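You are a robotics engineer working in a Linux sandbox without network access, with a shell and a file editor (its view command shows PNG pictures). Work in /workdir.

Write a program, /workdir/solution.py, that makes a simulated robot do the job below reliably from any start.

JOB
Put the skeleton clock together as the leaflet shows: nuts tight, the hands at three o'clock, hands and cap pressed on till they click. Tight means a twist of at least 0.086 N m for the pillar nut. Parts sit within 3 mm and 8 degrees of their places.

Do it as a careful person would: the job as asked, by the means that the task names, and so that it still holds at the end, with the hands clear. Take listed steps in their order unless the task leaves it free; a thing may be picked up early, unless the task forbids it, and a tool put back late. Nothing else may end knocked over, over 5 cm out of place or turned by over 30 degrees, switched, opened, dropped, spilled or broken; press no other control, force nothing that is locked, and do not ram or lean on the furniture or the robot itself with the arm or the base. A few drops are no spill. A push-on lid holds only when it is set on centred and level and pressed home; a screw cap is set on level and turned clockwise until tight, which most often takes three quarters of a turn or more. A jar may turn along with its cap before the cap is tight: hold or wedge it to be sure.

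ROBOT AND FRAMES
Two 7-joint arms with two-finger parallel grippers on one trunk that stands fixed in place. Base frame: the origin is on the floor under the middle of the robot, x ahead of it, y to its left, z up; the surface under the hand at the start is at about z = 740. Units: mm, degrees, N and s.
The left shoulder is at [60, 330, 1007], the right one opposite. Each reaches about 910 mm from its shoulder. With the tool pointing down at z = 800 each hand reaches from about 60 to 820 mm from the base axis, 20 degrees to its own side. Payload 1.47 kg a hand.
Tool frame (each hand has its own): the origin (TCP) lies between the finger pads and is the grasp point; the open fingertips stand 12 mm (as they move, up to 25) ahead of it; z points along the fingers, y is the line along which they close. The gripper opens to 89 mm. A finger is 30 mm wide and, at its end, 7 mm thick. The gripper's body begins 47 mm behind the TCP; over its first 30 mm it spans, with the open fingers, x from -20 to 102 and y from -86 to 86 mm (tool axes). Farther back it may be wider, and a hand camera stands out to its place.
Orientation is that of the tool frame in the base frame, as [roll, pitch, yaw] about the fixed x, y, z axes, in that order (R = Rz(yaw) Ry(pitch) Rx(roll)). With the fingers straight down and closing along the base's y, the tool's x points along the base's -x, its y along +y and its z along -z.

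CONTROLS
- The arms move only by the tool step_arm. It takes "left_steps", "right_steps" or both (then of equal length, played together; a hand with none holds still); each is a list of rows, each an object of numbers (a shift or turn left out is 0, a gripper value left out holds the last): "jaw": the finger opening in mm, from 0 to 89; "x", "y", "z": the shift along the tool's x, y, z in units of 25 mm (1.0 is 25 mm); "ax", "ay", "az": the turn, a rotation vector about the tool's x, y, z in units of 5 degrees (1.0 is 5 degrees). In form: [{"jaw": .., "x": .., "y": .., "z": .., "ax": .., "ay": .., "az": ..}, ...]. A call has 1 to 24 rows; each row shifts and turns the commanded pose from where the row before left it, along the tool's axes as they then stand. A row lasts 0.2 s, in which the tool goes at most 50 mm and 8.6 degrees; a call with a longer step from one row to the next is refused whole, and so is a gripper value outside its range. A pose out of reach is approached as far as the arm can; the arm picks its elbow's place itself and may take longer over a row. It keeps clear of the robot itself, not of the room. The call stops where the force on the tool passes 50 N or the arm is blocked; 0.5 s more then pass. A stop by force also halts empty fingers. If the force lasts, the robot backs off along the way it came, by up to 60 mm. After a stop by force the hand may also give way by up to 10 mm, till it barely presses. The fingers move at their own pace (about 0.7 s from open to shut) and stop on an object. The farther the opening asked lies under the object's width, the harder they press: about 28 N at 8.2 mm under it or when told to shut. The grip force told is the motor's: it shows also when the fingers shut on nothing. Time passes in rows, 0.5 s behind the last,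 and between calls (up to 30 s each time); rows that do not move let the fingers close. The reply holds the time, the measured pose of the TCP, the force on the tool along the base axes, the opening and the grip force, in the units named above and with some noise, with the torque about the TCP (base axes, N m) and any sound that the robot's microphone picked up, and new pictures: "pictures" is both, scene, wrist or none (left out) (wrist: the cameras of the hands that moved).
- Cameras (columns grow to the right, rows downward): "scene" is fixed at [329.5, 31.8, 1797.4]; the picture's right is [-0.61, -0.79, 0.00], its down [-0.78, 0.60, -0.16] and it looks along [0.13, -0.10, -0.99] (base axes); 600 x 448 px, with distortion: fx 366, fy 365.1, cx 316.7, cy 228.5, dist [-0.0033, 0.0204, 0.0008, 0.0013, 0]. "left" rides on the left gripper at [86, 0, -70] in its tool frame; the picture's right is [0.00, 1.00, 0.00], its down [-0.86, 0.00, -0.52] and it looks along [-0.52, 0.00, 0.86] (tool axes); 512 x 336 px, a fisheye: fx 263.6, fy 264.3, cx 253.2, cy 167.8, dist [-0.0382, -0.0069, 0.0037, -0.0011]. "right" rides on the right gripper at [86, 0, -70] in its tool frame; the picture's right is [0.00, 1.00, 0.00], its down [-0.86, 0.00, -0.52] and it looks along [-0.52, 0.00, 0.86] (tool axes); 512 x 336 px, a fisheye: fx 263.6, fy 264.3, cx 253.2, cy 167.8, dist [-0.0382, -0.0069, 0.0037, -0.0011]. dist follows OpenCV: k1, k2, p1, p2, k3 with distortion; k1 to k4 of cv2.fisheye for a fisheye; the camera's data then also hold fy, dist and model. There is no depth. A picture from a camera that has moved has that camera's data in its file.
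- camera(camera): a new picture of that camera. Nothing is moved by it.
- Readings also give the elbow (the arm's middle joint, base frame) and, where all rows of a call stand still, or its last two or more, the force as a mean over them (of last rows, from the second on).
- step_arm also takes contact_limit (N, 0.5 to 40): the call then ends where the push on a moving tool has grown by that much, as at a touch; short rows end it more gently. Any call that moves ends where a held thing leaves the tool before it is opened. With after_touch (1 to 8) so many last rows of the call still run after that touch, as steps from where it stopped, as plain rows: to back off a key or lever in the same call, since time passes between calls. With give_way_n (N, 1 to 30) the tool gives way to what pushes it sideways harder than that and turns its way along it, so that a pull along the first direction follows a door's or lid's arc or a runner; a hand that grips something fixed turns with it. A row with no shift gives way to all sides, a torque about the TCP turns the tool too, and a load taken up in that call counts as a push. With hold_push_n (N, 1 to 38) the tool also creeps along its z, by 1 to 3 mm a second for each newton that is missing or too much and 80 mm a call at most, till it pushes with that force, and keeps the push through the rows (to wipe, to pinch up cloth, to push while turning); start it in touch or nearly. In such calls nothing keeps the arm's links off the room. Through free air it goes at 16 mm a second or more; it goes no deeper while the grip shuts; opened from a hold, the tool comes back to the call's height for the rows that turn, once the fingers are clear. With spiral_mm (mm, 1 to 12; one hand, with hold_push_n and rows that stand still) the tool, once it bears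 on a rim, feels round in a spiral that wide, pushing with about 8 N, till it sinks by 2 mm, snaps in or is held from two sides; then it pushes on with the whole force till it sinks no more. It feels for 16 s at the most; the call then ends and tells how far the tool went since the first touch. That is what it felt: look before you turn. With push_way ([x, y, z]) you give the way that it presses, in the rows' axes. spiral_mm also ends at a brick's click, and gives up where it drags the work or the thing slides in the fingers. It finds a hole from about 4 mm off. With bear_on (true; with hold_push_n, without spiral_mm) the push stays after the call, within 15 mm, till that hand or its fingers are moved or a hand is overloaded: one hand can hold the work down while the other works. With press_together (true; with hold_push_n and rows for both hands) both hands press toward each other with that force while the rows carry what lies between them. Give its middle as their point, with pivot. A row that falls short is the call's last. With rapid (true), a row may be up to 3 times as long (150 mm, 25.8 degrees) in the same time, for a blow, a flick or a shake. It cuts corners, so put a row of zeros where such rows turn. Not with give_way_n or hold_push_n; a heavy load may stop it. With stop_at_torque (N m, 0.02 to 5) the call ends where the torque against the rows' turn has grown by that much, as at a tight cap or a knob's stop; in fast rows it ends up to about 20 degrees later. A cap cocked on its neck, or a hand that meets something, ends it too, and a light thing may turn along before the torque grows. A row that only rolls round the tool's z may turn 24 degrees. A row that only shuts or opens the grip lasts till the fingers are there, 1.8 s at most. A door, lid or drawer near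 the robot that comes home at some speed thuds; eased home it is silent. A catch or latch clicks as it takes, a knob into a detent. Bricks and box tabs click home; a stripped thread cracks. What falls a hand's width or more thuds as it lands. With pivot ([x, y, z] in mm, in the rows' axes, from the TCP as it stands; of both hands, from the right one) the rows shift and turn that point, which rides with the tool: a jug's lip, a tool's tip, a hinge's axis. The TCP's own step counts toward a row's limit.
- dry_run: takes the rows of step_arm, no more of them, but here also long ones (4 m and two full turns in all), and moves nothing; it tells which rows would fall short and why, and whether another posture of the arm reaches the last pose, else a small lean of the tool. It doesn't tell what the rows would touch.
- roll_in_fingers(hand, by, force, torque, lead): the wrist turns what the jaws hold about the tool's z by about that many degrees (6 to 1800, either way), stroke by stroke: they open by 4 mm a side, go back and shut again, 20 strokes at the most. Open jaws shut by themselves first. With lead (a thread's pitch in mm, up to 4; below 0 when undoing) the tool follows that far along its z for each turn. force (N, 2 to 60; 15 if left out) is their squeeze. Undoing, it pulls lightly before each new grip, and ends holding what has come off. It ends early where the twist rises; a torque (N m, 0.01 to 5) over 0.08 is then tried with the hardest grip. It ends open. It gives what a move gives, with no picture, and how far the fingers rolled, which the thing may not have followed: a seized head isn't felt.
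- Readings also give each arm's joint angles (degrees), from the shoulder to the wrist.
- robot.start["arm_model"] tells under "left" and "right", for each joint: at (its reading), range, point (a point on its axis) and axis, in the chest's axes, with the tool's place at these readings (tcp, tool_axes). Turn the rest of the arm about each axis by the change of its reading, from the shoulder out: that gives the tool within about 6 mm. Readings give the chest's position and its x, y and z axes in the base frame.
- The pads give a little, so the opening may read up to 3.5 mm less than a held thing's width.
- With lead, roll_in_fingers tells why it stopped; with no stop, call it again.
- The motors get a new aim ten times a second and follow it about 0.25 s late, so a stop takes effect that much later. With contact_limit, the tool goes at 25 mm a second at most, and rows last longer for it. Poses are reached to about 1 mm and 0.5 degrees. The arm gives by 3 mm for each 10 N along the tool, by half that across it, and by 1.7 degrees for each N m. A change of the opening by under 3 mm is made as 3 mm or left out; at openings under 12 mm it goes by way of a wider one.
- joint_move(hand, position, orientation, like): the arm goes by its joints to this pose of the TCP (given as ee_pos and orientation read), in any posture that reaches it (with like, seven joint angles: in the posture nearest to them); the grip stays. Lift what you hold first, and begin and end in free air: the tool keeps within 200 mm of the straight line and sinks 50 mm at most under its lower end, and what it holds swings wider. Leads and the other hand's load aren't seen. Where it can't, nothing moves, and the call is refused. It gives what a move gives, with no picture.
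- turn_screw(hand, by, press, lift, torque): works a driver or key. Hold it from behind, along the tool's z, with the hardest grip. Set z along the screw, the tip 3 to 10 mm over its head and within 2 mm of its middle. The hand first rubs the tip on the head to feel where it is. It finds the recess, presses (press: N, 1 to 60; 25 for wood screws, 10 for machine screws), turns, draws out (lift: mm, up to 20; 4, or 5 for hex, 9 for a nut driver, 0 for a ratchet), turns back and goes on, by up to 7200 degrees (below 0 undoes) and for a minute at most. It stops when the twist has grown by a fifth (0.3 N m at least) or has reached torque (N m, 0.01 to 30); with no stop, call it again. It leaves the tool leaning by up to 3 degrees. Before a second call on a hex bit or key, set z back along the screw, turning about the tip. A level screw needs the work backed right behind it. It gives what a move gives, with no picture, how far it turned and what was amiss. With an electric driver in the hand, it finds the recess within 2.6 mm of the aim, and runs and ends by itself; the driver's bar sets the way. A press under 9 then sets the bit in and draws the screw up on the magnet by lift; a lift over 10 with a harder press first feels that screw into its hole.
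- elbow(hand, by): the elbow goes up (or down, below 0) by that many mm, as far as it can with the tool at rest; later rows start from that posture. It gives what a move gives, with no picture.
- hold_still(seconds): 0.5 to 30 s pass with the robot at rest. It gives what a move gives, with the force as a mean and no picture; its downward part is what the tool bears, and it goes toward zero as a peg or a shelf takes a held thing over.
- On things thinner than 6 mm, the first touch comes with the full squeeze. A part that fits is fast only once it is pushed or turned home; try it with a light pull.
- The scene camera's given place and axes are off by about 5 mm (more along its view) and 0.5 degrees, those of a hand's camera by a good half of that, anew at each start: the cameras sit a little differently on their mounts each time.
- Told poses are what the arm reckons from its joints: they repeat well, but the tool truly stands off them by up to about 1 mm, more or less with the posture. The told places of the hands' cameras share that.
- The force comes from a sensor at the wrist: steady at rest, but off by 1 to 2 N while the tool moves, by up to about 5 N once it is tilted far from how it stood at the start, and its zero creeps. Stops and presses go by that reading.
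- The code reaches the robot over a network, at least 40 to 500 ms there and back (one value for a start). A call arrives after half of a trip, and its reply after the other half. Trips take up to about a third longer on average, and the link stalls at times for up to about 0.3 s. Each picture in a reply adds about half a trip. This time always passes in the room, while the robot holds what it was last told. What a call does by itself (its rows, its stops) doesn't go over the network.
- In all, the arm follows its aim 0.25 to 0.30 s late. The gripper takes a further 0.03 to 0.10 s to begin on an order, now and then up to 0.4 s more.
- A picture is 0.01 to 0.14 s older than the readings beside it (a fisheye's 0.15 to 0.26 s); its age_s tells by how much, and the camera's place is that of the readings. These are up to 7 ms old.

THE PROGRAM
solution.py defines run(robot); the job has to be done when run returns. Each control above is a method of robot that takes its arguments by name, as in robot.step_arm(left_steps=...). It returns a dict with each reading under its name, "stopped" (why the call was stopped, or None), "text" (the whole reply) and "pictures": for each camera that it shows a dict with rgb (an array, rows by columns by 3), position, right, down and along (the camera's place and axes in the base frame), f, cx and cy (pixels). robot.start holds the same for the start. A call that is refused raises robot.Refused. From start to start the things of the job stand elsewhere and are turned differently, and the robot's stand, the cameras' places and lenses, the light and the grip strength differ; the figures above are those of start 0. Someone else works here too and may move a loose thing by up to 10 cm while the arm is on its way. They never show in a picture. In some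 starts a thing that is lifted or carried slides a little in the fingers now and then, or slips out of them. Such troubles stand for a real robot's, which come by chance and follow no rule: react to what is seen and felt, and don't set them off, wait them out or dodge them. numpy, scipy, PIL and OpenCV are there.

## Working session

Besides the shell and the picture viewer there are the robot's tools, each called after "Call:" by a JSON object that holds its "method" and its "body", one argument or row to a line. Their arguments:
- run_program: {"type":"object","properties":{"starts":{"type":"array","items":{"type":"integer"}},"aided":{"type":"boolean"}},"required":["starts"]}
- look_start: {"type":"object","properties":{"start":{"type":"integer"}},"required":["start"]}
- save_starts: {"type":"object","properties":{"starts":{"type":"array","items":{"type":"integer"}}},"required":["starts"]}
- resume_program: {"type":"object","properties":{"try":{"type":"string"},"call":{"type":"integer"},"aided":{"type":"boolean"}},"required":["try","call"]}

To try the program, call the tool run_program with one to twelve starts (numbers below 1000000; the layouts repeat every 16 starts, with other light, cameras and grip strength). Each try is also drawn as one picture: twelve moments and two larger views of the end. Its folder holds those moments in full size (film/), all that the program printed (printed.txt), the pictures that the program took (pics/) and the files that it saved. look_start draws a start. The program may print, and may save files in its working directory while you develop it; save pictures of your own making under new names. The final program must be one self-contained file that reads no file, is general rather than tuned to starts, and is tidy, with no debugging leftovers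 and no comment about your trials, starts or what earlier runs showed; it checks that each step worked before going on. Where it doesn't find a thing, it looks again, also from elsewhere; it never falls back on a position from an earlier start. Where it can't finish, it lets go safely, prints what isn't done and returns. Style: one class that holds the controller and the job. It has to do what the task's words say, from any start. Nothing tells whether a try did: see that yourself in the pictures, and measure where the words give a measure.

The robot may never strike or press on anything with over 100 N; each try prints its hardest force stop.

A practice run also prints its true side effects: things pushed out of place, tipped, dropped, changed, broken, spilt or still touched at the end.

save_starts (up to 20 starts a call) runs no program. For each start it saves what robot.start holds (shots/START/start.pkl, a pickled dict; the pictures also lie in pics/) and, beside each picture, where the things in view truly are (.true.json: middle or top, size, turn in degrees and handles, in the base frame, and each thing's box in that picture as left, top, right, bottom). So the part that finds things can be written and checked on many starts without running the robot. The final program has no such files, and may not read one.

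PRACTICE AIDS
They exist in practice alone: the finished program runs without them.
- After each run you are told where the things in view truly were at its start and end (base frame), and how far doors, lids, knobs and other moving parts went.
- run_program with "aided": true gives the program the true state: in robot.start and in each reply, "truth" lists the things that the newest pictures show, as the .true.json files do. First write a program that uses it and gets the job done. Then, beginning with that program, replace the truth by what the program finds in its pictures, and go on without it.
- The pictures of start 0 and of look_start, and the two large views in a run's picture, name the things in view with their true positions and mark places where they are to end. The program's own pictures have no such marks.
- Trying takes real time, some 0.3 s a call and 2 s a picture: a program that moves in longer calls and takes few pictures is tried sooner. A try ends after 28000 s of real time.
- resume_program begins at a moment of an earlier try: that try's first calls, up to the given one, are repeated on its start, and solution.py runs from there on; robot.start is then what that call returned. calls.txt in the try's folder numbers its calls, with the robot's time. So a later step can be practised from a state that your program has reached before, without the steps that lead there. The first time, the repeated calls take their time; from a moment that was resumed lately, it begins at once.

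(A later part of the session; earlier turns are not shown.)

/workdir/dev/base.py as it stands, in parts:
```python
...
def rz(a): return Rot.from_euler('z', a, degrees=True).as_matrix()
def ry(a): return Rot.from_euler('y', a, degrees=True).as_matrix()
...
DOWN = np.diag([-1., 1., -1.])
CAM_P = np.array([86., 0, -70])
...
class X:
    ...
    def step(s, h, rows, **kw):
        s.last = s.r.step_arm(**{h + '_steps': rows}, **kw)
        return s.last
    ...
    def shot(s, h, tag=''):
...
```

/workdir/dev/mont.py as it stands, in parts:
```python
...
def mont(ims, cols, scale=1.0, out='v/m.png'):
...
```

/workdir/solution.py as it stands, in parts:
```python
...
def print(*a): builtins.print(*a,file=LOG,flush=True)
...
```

View /workdir/runs/006_start0/film.png

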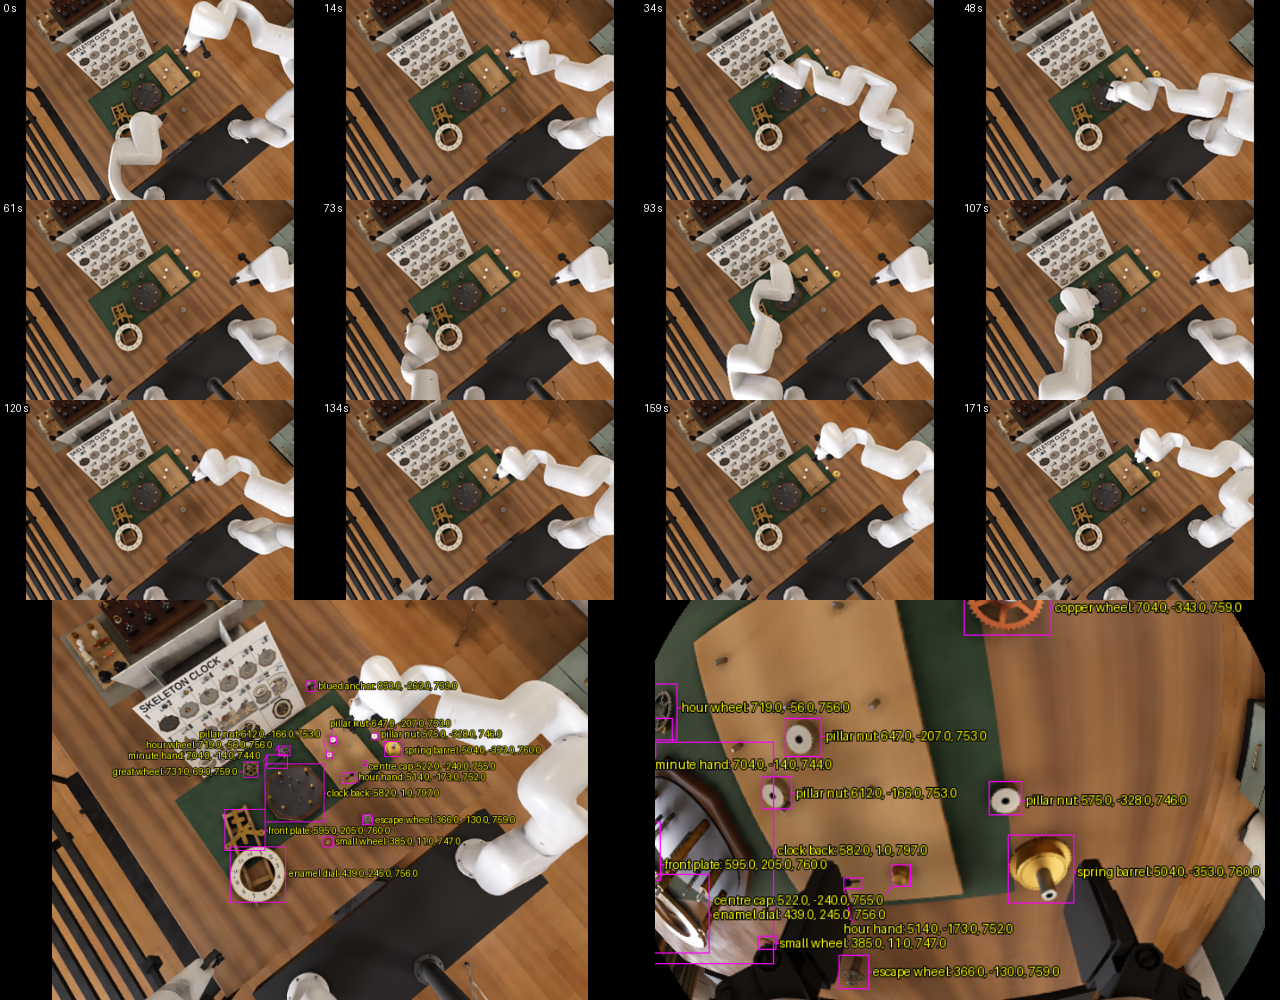

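```bash
cd /workdir && ls runs/006_start0/pics | grep png | tr '\n' ' '; cat dev/mont.py; export OMP_NUM_THREADS=1; python -c "
import sys,pickle; sys.path.insert(0,'dev')
from mont import mont
S=pickle.load(open('runs/006_start0/shots.pkl','rb'))
L=[s for s in S if s['hand']=='left' and s['tag']=='survey']
mont([s['rgb'][::-1,::-1,::-1].copy() for s in L[:6]],3,1,'v/m.png')
"
```

```text
000_left.png 000_right.png 000_scene.png 005_right.png 007_right.png 010_right.png 012_right.png 014_right.png 017_right.png 019_right.png 021_right.png 024_right.png 026_right.png 028_right.png 031_right.png 033_right.png 036_right.png 038_right.png 041_right.png 043_right.png 046_right.png 048_right.png 052_left.png 054_left.png 057_left.png 059_left.png 061_left.png 064_left.png 066_left.png 068_left.png 071_left.png 073_left.png 075_left.png 078_left.png 080_left.png 083_left.png 085_left.png 088_left.png 090_left.png 093_left.png 095_left.png import sys, cv2, numpy as np
def mont(ims, cols, scale=1.0, out='v/m.png'):
    ims=[cv2.resize(i,None,fx=scale,fy=scale,interpolation=cv2.INTER_CUBIC) for i in ims]
    h=max(i.shape[0] for i in ims); w=max(i.shape[1] for i in ims)
    rows=(len(ims)+cols-1)//cols
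    m=np.zeros((rows*h,cols*w,3),np.uint8)
    for k,i in enumerate(ims):
        if i.ndim==2: i=cv2.cvtColor(i,cv2.COLOR_GRAY2BGR)
        m[k//cols*h:k//cols*h+i.shape[0],k%cols*w:k%cols*w+i.shape[1]]=i
    cv2.imwrite(out,m)
if __name__=='__main__':
    cols=int(sys.argv[1]); sc=float(sys.argv[2])
    mont([cv2.imread(f) for f in sys.argv[3:]],cols,sc)
```

View /workdir/v/m.png

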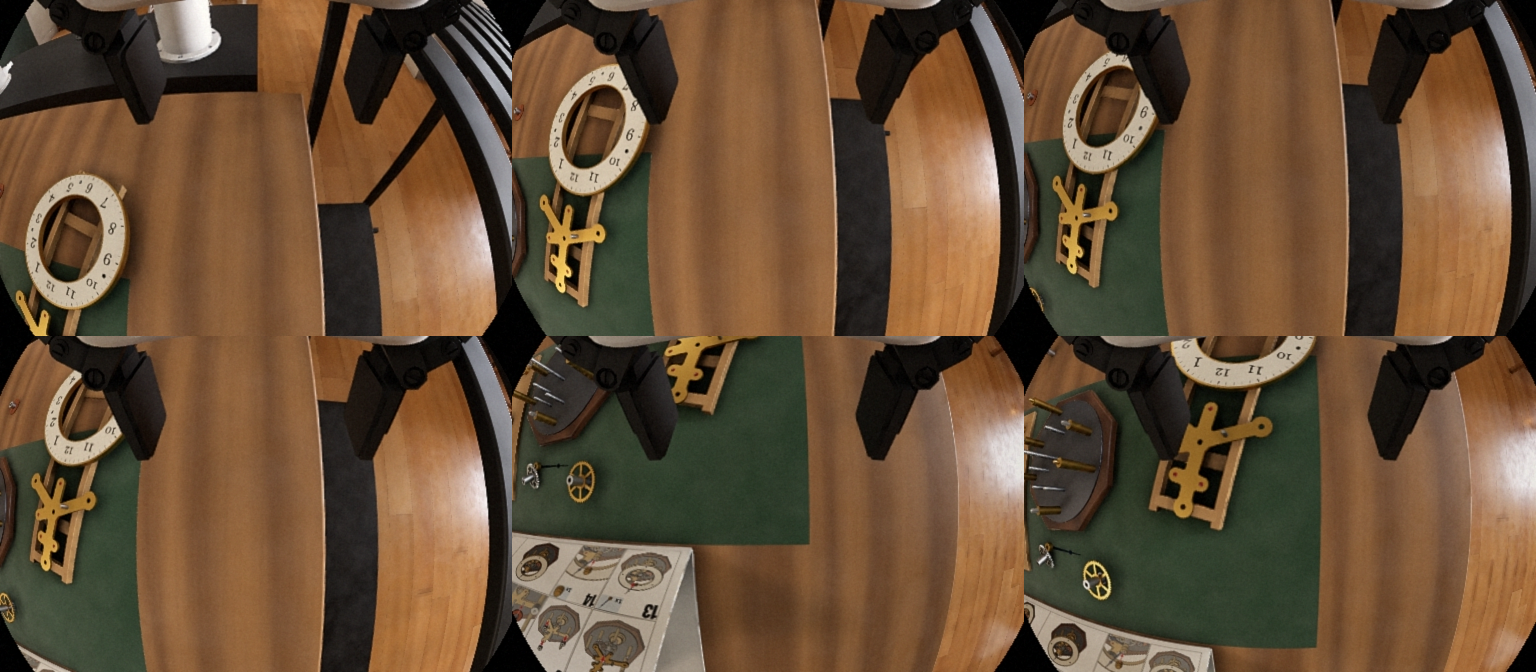

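View /workdir/runs/006_start0/film/04_61s.png

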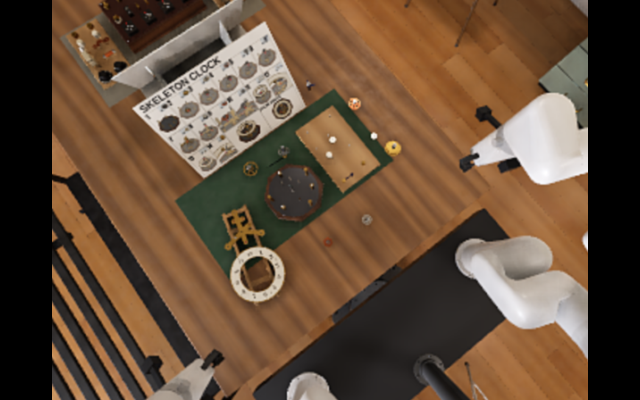

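```bash
cd /workdir && cat > dev/e5.py <<'EOF'
def run(robot):
    x = X(robot); h='left'
    print(robot.start['text'][:900])
    R=ry(-31)@rz(180)@DOWN
    rows=x.rows(h,np.array([640,460,1000.])-R@CAM_P,R,8,1)
    for r in rows[:14]:
        x.step(h,[r],contact_limit=10,pictures='none'); L=x.last
        print(L['left_ee_pos'],L['left_orientation'],L['left_wrist_force'],L['left_moment'],L['left_joint angles'],L['left_elbow'],L['stopped'])
        if L['stopped']: print(L['text']); x.shot('scene'); break
    x.shot('scene')
EOF
cat dev/base.py dev/e5.py > solution.py
```

```text
(no output)
```

Call:
{"method": "resume_program", "body": {
  "try": "006_start0",
  "call": 44,
  "aided": true
}}

```text
start 0: the program ran to its end; ended at 70 s after 6 calls; force stops 0; side effects: none; picture: runs/007_start0/film.png
truly, at the start (base frame, mm): clock back middle [582.0, 1.0, 797.0], turned -89.0 degrees; spring barrel middle [504.0, -353.0, 760.0], turned 40.0 degrees; great wheel middle [731.0, 69.0, 759.0], turned -179.0 degrees; copper wheel middle [704.0, -343.0, 759.0], turned 164.0 degrees; escape wheel middle [366.0, -130.0, 759.0], turned 153.0 degrees; blued anchor middle [850.0, -263.0, 759.0], turned -68.0 degrees; front plate middle [595.0, 205.0, 760.0], turned -104.0 degrees; small wheel middle [385.0, 11.0, 747.0], turned -152.0 degrees; hour wheel middle [719.0, -56.0, 756.0], turned -81.0 degrees; enamel dial middle [439.0, 245.0, 756.0], turned -104.0 degrees; pillar nut middle [612.0, -166.0, 753.0], turned -169.0 degrees; pillar nut middle [647.0, -207.0, 753.0], turned -146.0 degrees; pillar nut middle [575.0, -328.0, 746.0], turned -90.0 degrees; hour hand middle [514.0, -173.0, 752.0], turned -90.0 degrees; minute hand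 middle [704.0, -14.0, 744.0], turned -3.0 degrees; centre cap middle [522.0, -240.0, 755.0], turned 174.0 degrees
truly, at the end (base frame, mm): clock back middle [582.0, 1.0, 797.0], turned -89.0 degrees; spring barrel middle [504.0, -353.0, 760.0], turned 40.0 degrees; great wheel middle [731.0, 69.0, 759.0], turned -179.0 degrees; copper wheel middle [704.0, -343.0, 759.0], turned 164.0 degrees; escape wheel middle [366.0, -130.0, 759.0], turned 153.0 degrees; blued anchor middle [850.0, -263.0, 759.0], turned -68.0 degrees; front plate middle [595.0, 205.0, 760.0], turned -104.0 degrees; small wheel middle [385.0, 11.0, 747.0], turned -152.0 degrees; hour wheel middle [719.0, -56.0, 756.0], turned -81.0 degrees; enamel dial middle [439.0, 245.0, 756.0], turned -104.0 degrees; pillar nut middle [612.0, -166.0, 753.0], turned -169.0 degrees; pillar nut middle [647.0, -207.0, 753.0], turned -146.0 degrees; pillar nut middle [575.0, -328.0, 746.0], turned -90.0 degrees; hour hand middle [514.0, -173.0, 752.0], turned -90.0 degrees; minute hand middle [704.0, -14.0, 744.0], turned -3.0 degrees; centre cap middle [522.0, -240.0, 755.0], turned 174.0 degrees
: [483.4, 459.9, 905.0]
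left_orientation: [179.8, -19.8, -0.1]
left_wrist_force: [-0.2, -0.1, -0.5]
left_mean force: [0.24, -0.04, -0.43]
left_moment: [0.01, -0.04, 0.02]
left_grip_width: 88.8
left_gripper_force: 0.0
left_joint angles: [-10.8, -10.8, -7.8, 146.2, 11.3, 26.2, -28.1]
left_elbow: [55.1, 336.0, 1305.0]
right_ee_pos: [300.0, -420.2, 999.9]
right_orientation: [179.8, 0.0, -20.1]
right_wrist_force: [0.2, -0.2, 0.2]
right_mean force: [0.21, -0.04, 0.08]
right_moment: [0.03, 0.04, 0.0]
right_grip_width: 88.8
right_gripper_force: 0.1
right_joint angles: [-19.9, -45.2, -0.4, 148.6, -0.5, 76.6, 0.0]
right_elbow: [-101.1, -272.0, 1251.0]
left joints allow a turn about the tool's z of: [200.0, -210.0]
chest position: [0.1, -0.1, 1007.0]
chest axes: [[1.0, 0.0, 0.0], [0.0, 1.0, 0.0], [0.0, 0.0, 1.0]]
[491.4, 459.8, 904.6] [179.7, -20.8, -0.2] [-1.2, -1.9, 2.0] [0.26, -0.03, 0.12] [-10.1, -9.6, -8.1, 145.5, 12.9, 24.8, -29.3] [61.0, 337.9, 1304.9] None
[499.2, 459.9, 904.1] [180.0, -21.5, -0.1] [-0.5, -1.4, 1.3] [0.23, 0.0, 0.07] [-9.7, -8.4, -7.9, 144.8, 13.5, 23.6, -29.3] [66.9, 339.0, 1304.0] None
[506.9, 459.1, 902.8] [-179.9, -22.4, 0.0] [0.3, -0.5, -0.2] [0.05, 0.01, 0.01] [-9.2, -7.2, -7.9, 144.2, 14.5, 22.0, -29.7] [74.1, 340.1, 1304.1] None
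[512.8, 459.3, 903.4] [-179.9, -22.9, 0.3] [-0.7, -1.0, 0.1] [0.11, -0.03, 0.09] [-8.9, -6.3, -7.8, 143.5, 15.0, 21.3, -29.5] [77.9, 339.9, 1304.0] stopped in row 1 (left hand): the force on the tool changed by as much as was asked; the commanded pose now lies on the row's line, as far along as the tool got
clock: 69.6
left_ee_pos: [512.8, 459.3, 903.4]
left_orientation: [-179.9, -22.9, 0.3]
left_wrist_force: [-0.7, -1.0, 0.1]
left_moment: [0.11, -0.03, 0.09]
left_grip_width: 88.8
left_gripper_force: 0.1
left_joint angles: [-8.9, -6.3, -7.8, 143.5, 15.0, 21.3, -29.5]
left_elbow: [77.9, 339.9, 1304.0]
right_ee_pos: [300.0, -420.3, 999.9]
right_orientation: [179.8, 0.0, -20.1]
right_wrist_force: [0.2, 0.4, 0.1]
right_moment: [-0.06, 0.05, 0.01]
right_grip_width: 88.8
right_gripper_force: 0.1
right_joint angles: [-19.9, -45.2, -0.4, 148.6, -0.5, 76.6, 0.0]
right_elbow: [-101.1, -272.0, 1251.0]
left joints allow a turn about the tool's z of: [150.0, -210.0]
chest position: [0.1, -0.1, 1007.0]
chest axes: [[1.0, 0.0, 0.0], [0.0, 1.0, 0.0], [0.0, 0.0, 1.0]]
stopped in row 1 (left hand): the force on the tool changed by as much as was asked; the commanded pose now lies on the row's line, as far along as the tool got
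```

```bash
cd /workdir && export OMP_NUM_THREADS=1; cat dev/vis0.py; python -c "
import sys,pickle; sys.path.insert(0,'dev')
import numpy as np,cv2
from mont import mont
ims=[]
for s in range(16):
    S=pickle.load(open(f'shots/{s}/start.pkl','rb')); p=S['pictures']['scene']
    im=p['rgb'][...,::-1].copy()
    Rm=np.c_[p['right'],p['down'],p['along']]
    def pr(P):
        q=(np.array(P,float)-p['position'])@Rm; return (int(p['cx']+p['f']*q[0]/q[2]),int(p['cy']+p['f']*q[1]/q[2]))
    for z,col in((740,(0,255,0)),(930,(0,0,255))):
        pts=[pr([x,y,z]) for x,y in((250,555),(950,555),(950,-555),(250,-555))]
        cv2.polylines(im,[np.array(pts)],True,col,1)
    cv2.putText(im,str(s),(5,25),0,1,(255,255,0),2)
    ims.append(im)
mont(ims[:8],4,.8,'v/m.png');mont(ims[8:],4,.8,'v/m2.png')
"
```

```text
import numpy as np, cv2, pickle, sys
sys.path.insert(0,'/workdir/dev')
from mont import mont
def proj(p,X):
    X=np.asarray(X,float)-p['position']
    x,y,z=X@p['right'],X@p['down'],X@p['along']
    if p['model']=='fisheye':
        r=np.hypot(x,y)+1e-9;t=np.arctan2(r,z);k=p['dist'];t2=t*t
        s=t*(1+t2*(k[0]+t2*(k[1]+t2*(k[2]+t2*k[3]))))/r
        return np.stack([p['cx']+p['f']*x*s,p['cy']+p['fy']*y*s],-1)
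    x=x/z;y=y/z;k1,k2,p1,p2,k3=p['dist'];r2=x*x+y*y;s=1+r2*(k1+r2*(k2+r2*k3))
    return np.stack([p['cx']+p['f']*(x*s+2*p1*x*y+p2*(r2+2*x*x)),p['cy']+p['fy']*(y*s+p1*(r2+2*y*y)+2*p2*x*y)],-1)
def plane(p,o,u,v,w,h,res):
    a,b=np.meshgrid((np.arange(int(w/res))+.5)*res-w/2,(np.arange(int(h/res))+.5)*res-h/2)
    uv=proj(p,np.array(o)+a[...,None]*np.array(u)+b[...,None]*np.array(v)).astype(np.float32)
    return cv2.remap(p['rgb'][...,::-1],uv[...,0],uv[...,1],cv2.INTER_CUBIC)
def crop(p,c,half,n=220,up=(0,0,1)):
    """virtual pinhole view centred on c, half-size in mm"""
    c=np.array(c,float);d=c-p['position'];d/=np.linalg.norm(d)
    u=np.cross(d,up);u/=np.linalg.norm(u);v=np.cross(d,u)
    return plane(p,c,u,v,2*half+1e-6,2*half+1e-6,2*half/n)
def truth(p,name):
    return [t for t in p['truth'] if t['name']==name]
```

View /workdir/v/m.png

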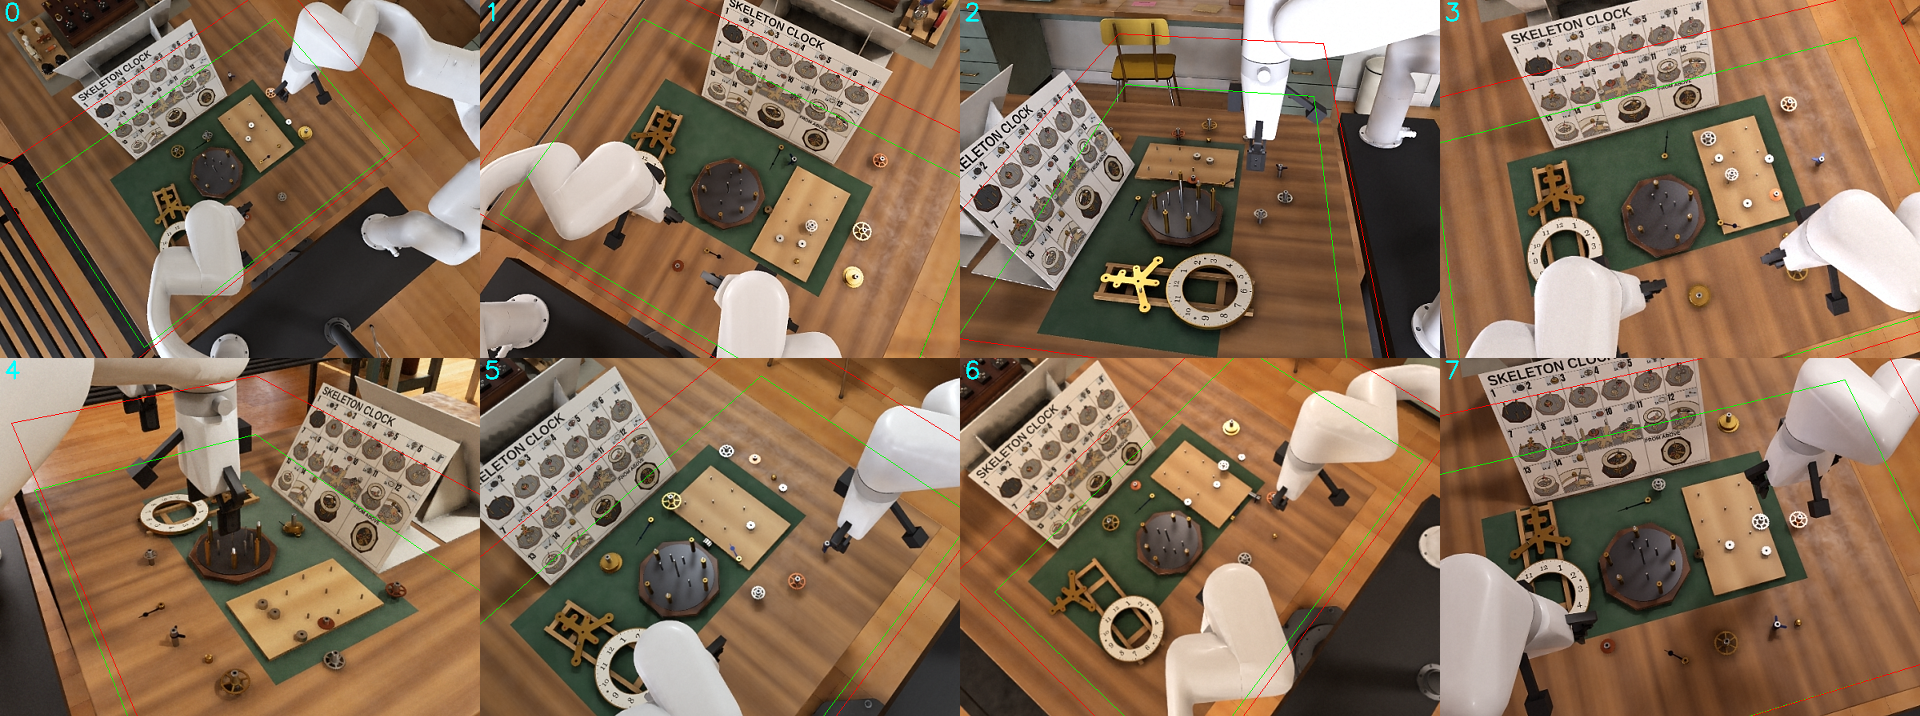

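View /workdir/v/m2.png

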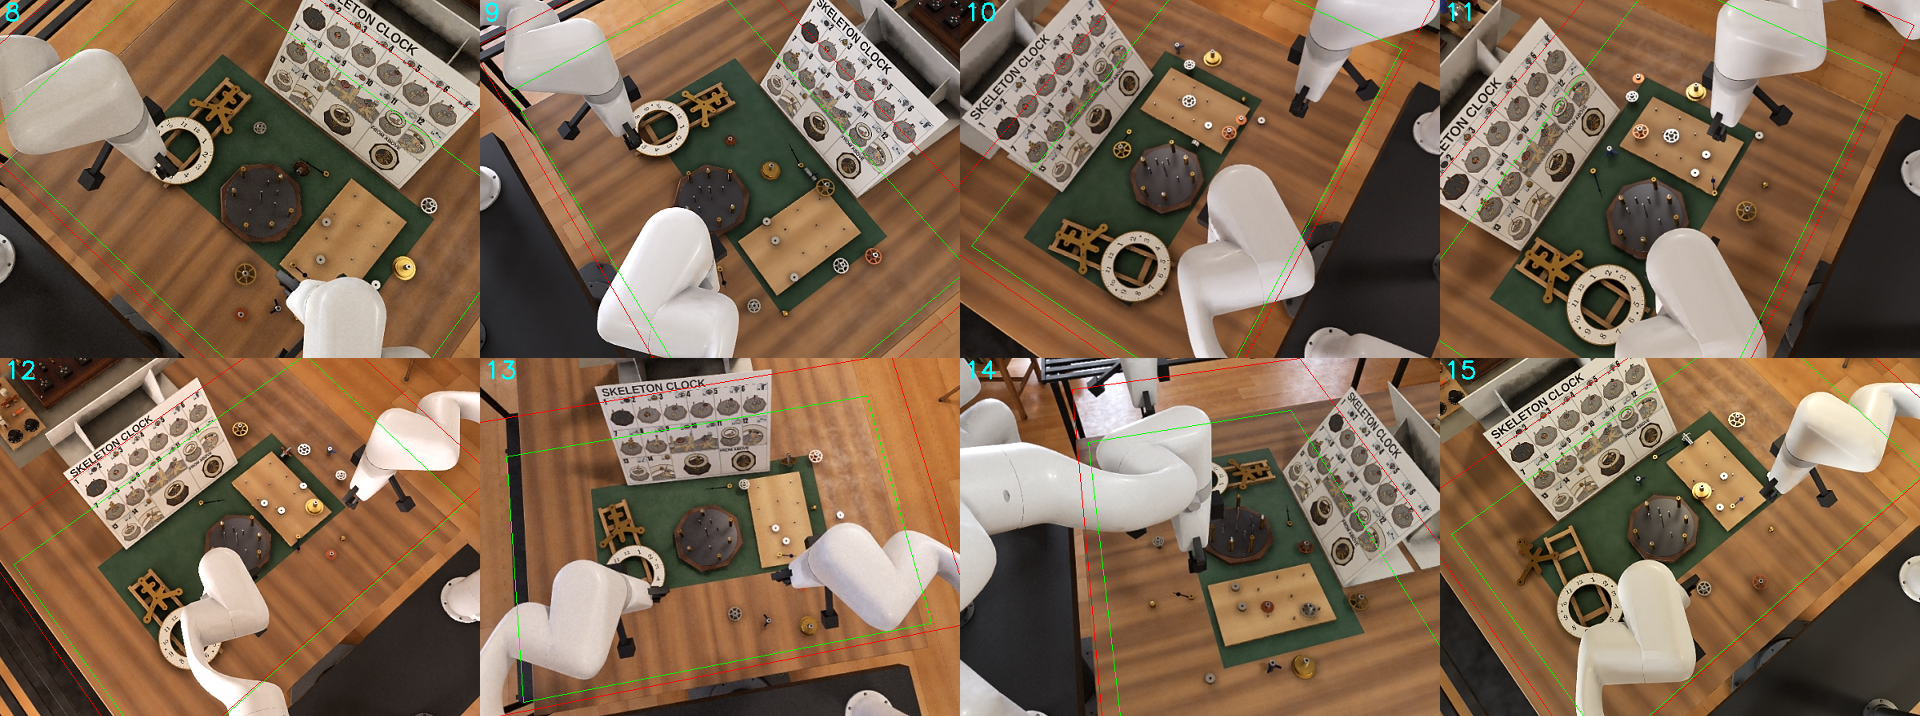

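```bash
cd /workdir
tail -n +50 runs/006_start0/log.txt | cut -c1-100; export OMP_NUM_THREADS=1; python -c "
import pickle,json,glob
S=pickle.load(open('shots/6/start.pkl','rb')); print(S.keys()); p=S['pictures']['left']; print({k:v for k,v in p.items() if k!='rgb'})
T=json.load(open(glob.glob('shots/6/pics/*scene.true.json')[0])); T=T if isinstance(T,list) else T; print(json.dumps(T)[:1500])
"
```

```text
zero [449.9, -299.9, 899.8] [-179.9, 0.0, -10.1]
zero [449.9, -299.9, 899.8] [-179.9, 0.0, -10.1]
x.2 [450.5, -300.6, 899.9] [-179.9, 0.0, -10.1]
x.2 [450.4, -300.5, 899.8] [-179.9, 0.0, -10.1]
x.2 [450.4, -300.5, 899.8] [-179.9, 0.0, -10.1]
x.2 [450.4, -300.5, 899.8] [-179.9, 0.0, -10.1]
z3 [450.5, -299.9, 897.4] [179.8, -0.4, -10.1]
z3 [450.9, -300.0, 893.6] [179.8, -0.4, -10.0]
z3 [451.4, -299.8, 890.7] [179.8, -0.4, -10.0]
z3 [451.1, -300.0, 888.7] [179.8, -0.4, -10.0]
z9 [451.3, -300.0, 878.9] [179.8, -0.4, -10.0]
z9 [451.5, -300.4, 869.6] [179.8, -0.4, -10.0]
z9 [451.8, -300.3, 860.6] [179.8, -0.4, -10.0]
right move [ 520. -250.  870.] err [-0.2  0.6  0. ] [ 0.02  0.1  -0.1 ] t 134.2 J [-7.6, 7.1, 17.8, 
right move [ 520. -250.  870.] err [-0.7 -0.2  0.1] [ 0.1  -0.02 -0.  ] t 135.2 J [-7.7, 6.9, 17.8, 
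right move [ 520. -250.  870.] err [ 0.5 -0.2 -0.1] [ 0.1  -0.02 -0.  ] t 136.2 J [-7.6, 7.1, 17.7, 
right move [ 520. -250.  870.] err [ 0.5 -0.2  0.1] [ 0.1  -0.02 -0.  ] t 137.1 J [-7.6, 7.1, 17.7, 
right move [ 520. -250.  870.] err [-0.5  0.2  0.2] [-0.26  0.25  0.5 ] t 138.1 J [-7.4, 7.2, 17.8, 
zero [519.5, -249.8, 870.2] [179.7, 0.2, -9.5]
zero [519.5, -249.8, 870.2] [179.7, 0.2, -9.5]
x.2 [519.4, -249.8, 870.2] [179.7, 0.2, -9.5]
x.2 [519.4, -249.8, 870.2] [179.7, 0.2, -9.5]
x.2 [520.1, -250.5, 870.2] [179.7, 0.2, -9.5]
x.2 [520.1, -250.4, 870.2] [179.7, 0.2, -9.5]
z3 [520.3, -250.3, 866.9] [179.6, 0.2, -9.5]
z3 [520.3, -250.4, 864.6] [179.7, 0.2, -9.5]
z3 [520.4, -250.2, 861.6] [179.7, 0.2, -9.5]
z3 [520.3, -250.2, 858.5] [179.7, 0.3, -9.5]
z9 [520.3, -250.2, 849.5] [179.7, 0.2, -9.5]
z9 [519.8, -250.3, 840.2] [179.7, 0.3, -9.5]
z9 [520.2, -250.3, 831.3] [179.6, 0.3, -9.5]
right move [ 600. -300.  900.] err [-0.9 -0.7  0.2] [ 0.2  -0.04 -0.3 ] t 153.5 J [-10.0, 17.4, 14.4
right move [ 600. -300.  900.] err [0.2 0.5 0.1] [-0.18 -0.48  0.2 ] t 154.5 J [-9.7, 17.3, 14.4, 10
right move [ 600. -300.  900.] err [ 0.4  0.1 -0.2] [-0.05  0.31 -0.2 ] t 155.4 J [-9.7, 17.9, 14.3,
right move [ 600. -300.  900.] err [0.2 0.1 0.1] [ 0.03  0.2  -0.1 ] t 156.4 J [-9.8, 17.8, 14.3, 10
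right move [ 600. -300.  900.] err [-0.2 -0.1  0. ] [ 0.06 -0.21  0.2 ] t 157.3 J [-9.9, 17.4, 14.4,
zero [599.9, -300.1, 899.8] [-179.9, -0.1, -9.8]
zero [599.8, -300.1, 899.8] [-179.9, -0.1, -9.8]
x.2 [599.8, -300.1, 899.8] [-179.9, -0.1, -9.8]
x.2 [599.8, -300.1, 899.8] [-179.9, -0.1, -9.8]
x.2 [599.8, -300.1, 899.8] [-179.9, -0.1, -9.8]
x.2 [599.8, -300.1, 899.8] [-179.9, -0.1, -9.8]
z3 [600.6, -300.7, 896.9] [-179.9, -0.1, -9.8]
z3 [600.6, -300.8, 893.9] [-179.9, -0.1, -9.8]
z3 [600.5, -300.7, 890.7] [-179.9, -0.1, -9.8]
z3 [600.4, -300.6, 887.7] [-179.9, -0.1, -9.8]
z9 [600.5, -300.2, 879.4] [-179.9, -0.1, -9.8]
z9 [600.3, -300.2, 869.9] [-179.9, -0.1, -9.8]
z9 [600.5, -300.2, 861.2] [-179.9, -0.1, -9.8]
dict_keys(['stopped', 'text', 'clock', 'left_ee_pos', 'left_orientation', 'left_wrist_force', 'left_moment', 'left_grip_width', 'left_gripper_force', 'left_joint angles', 'left_elbow', 'right_ee_pos', 'right_orientation', 'right_wrist_force', 'right_moment', 'right_grip_width', 'right_gripper_force', 'right_joint angles', 'right_elbow', 'chest position', 'chest axes', 'pictures', 'arm_model'])
{'position': array([ 302.4,  251.4, 1161.6]), 'right': array([-0.0016,  1.    ,  0.0028]), 'down': array([ 8.546e-01, -1.000e-04,  5.194e-01]), 'along': array([ 0.5194,  0.0032, -0.8546]), 'f': 263.6, 'cx': 253.2, 'cy': 167.8, 'fy': 264.3, 'dist': array([-0.0382, -0.0069,  0.0037, -0.0011]), 'model': 'fisheye', 'age_s': 0.165}
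{"time_s": 0.0, "things": [{"name": "clock back", "centre": [667.0, 146.0, 797.0], "size": [185.0, 185.0, 115.0], "yaw": 91.0, "tilt": 0, "foot_top_z": [740.0, 855.0], "box": [220, 190, 304, 272]}, {"name": "spring barrel", "centre": [768.0, -263.0, 760.0], "size": [54.0, 54.0, 39.0], "yaw": 136.0, "tilt": 0, "foot_top_z": [740.0, 779.0], "box": [328, 77, 350, 97]}, {"name": "great wheel", "centre": [834.0, 210.0, 759.0], "size": [49.0, 49.0, 39.0], "yaw": -134.0, "tilt": 0, "foot_top_z": [740.0, 779.0], "box": [178, 196, 199, 216]}, {"name": "copper wheel", "centre": [517.0, -143.0, 759.0], "size": [41.0, 41.0, 39.0], "yaw": -17.0, "tilt": 0, "foot_top_z": [740.0, 779.0], "box": [383, 168, 395, 183]}, {"name": "escape wheel", "centre": [693.0, -130.0, 767.0], "size": [32.0, 32.0, 39.0], "yaw": -84.0, "tilt": 0, "foot_top_z": [748.0, 787.0], "box": [323, 128, 336, 142]}, {"name": "blued anchor", "centre": [564.0, -120.0, 747.0], "size": [21.0, 33.0, 39.0], "yaw": -170.0, "tilt": 73, "foot_top_z": [731.0, 764.0], "box": [361, 167, 377, 182]}, {"name": "front plate", "centre": [772.0, 446.0, 755.0], "size": [133.0, 118.0, 17.0], "yaw": -16.0, "tilt": 7, "foot_top_z": [739.0, 772.0], "box": [111, 265, 170, 321]}, {"name": "small wheel", "centre": [866.0, 74.0, 747.0], "size": [32.0, 32.0, 14.0], "yaw": 99.0, "tilt": 0, "foot_top_z": [740.0, 754.0], "box": [213, 153, 226, 165]}, {"name": "hour wheel", "centre": [471.0, 50.0, 752.0], "size": [39.0, 39.0, 25.0], "yaw": -57.0, "tilt
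```

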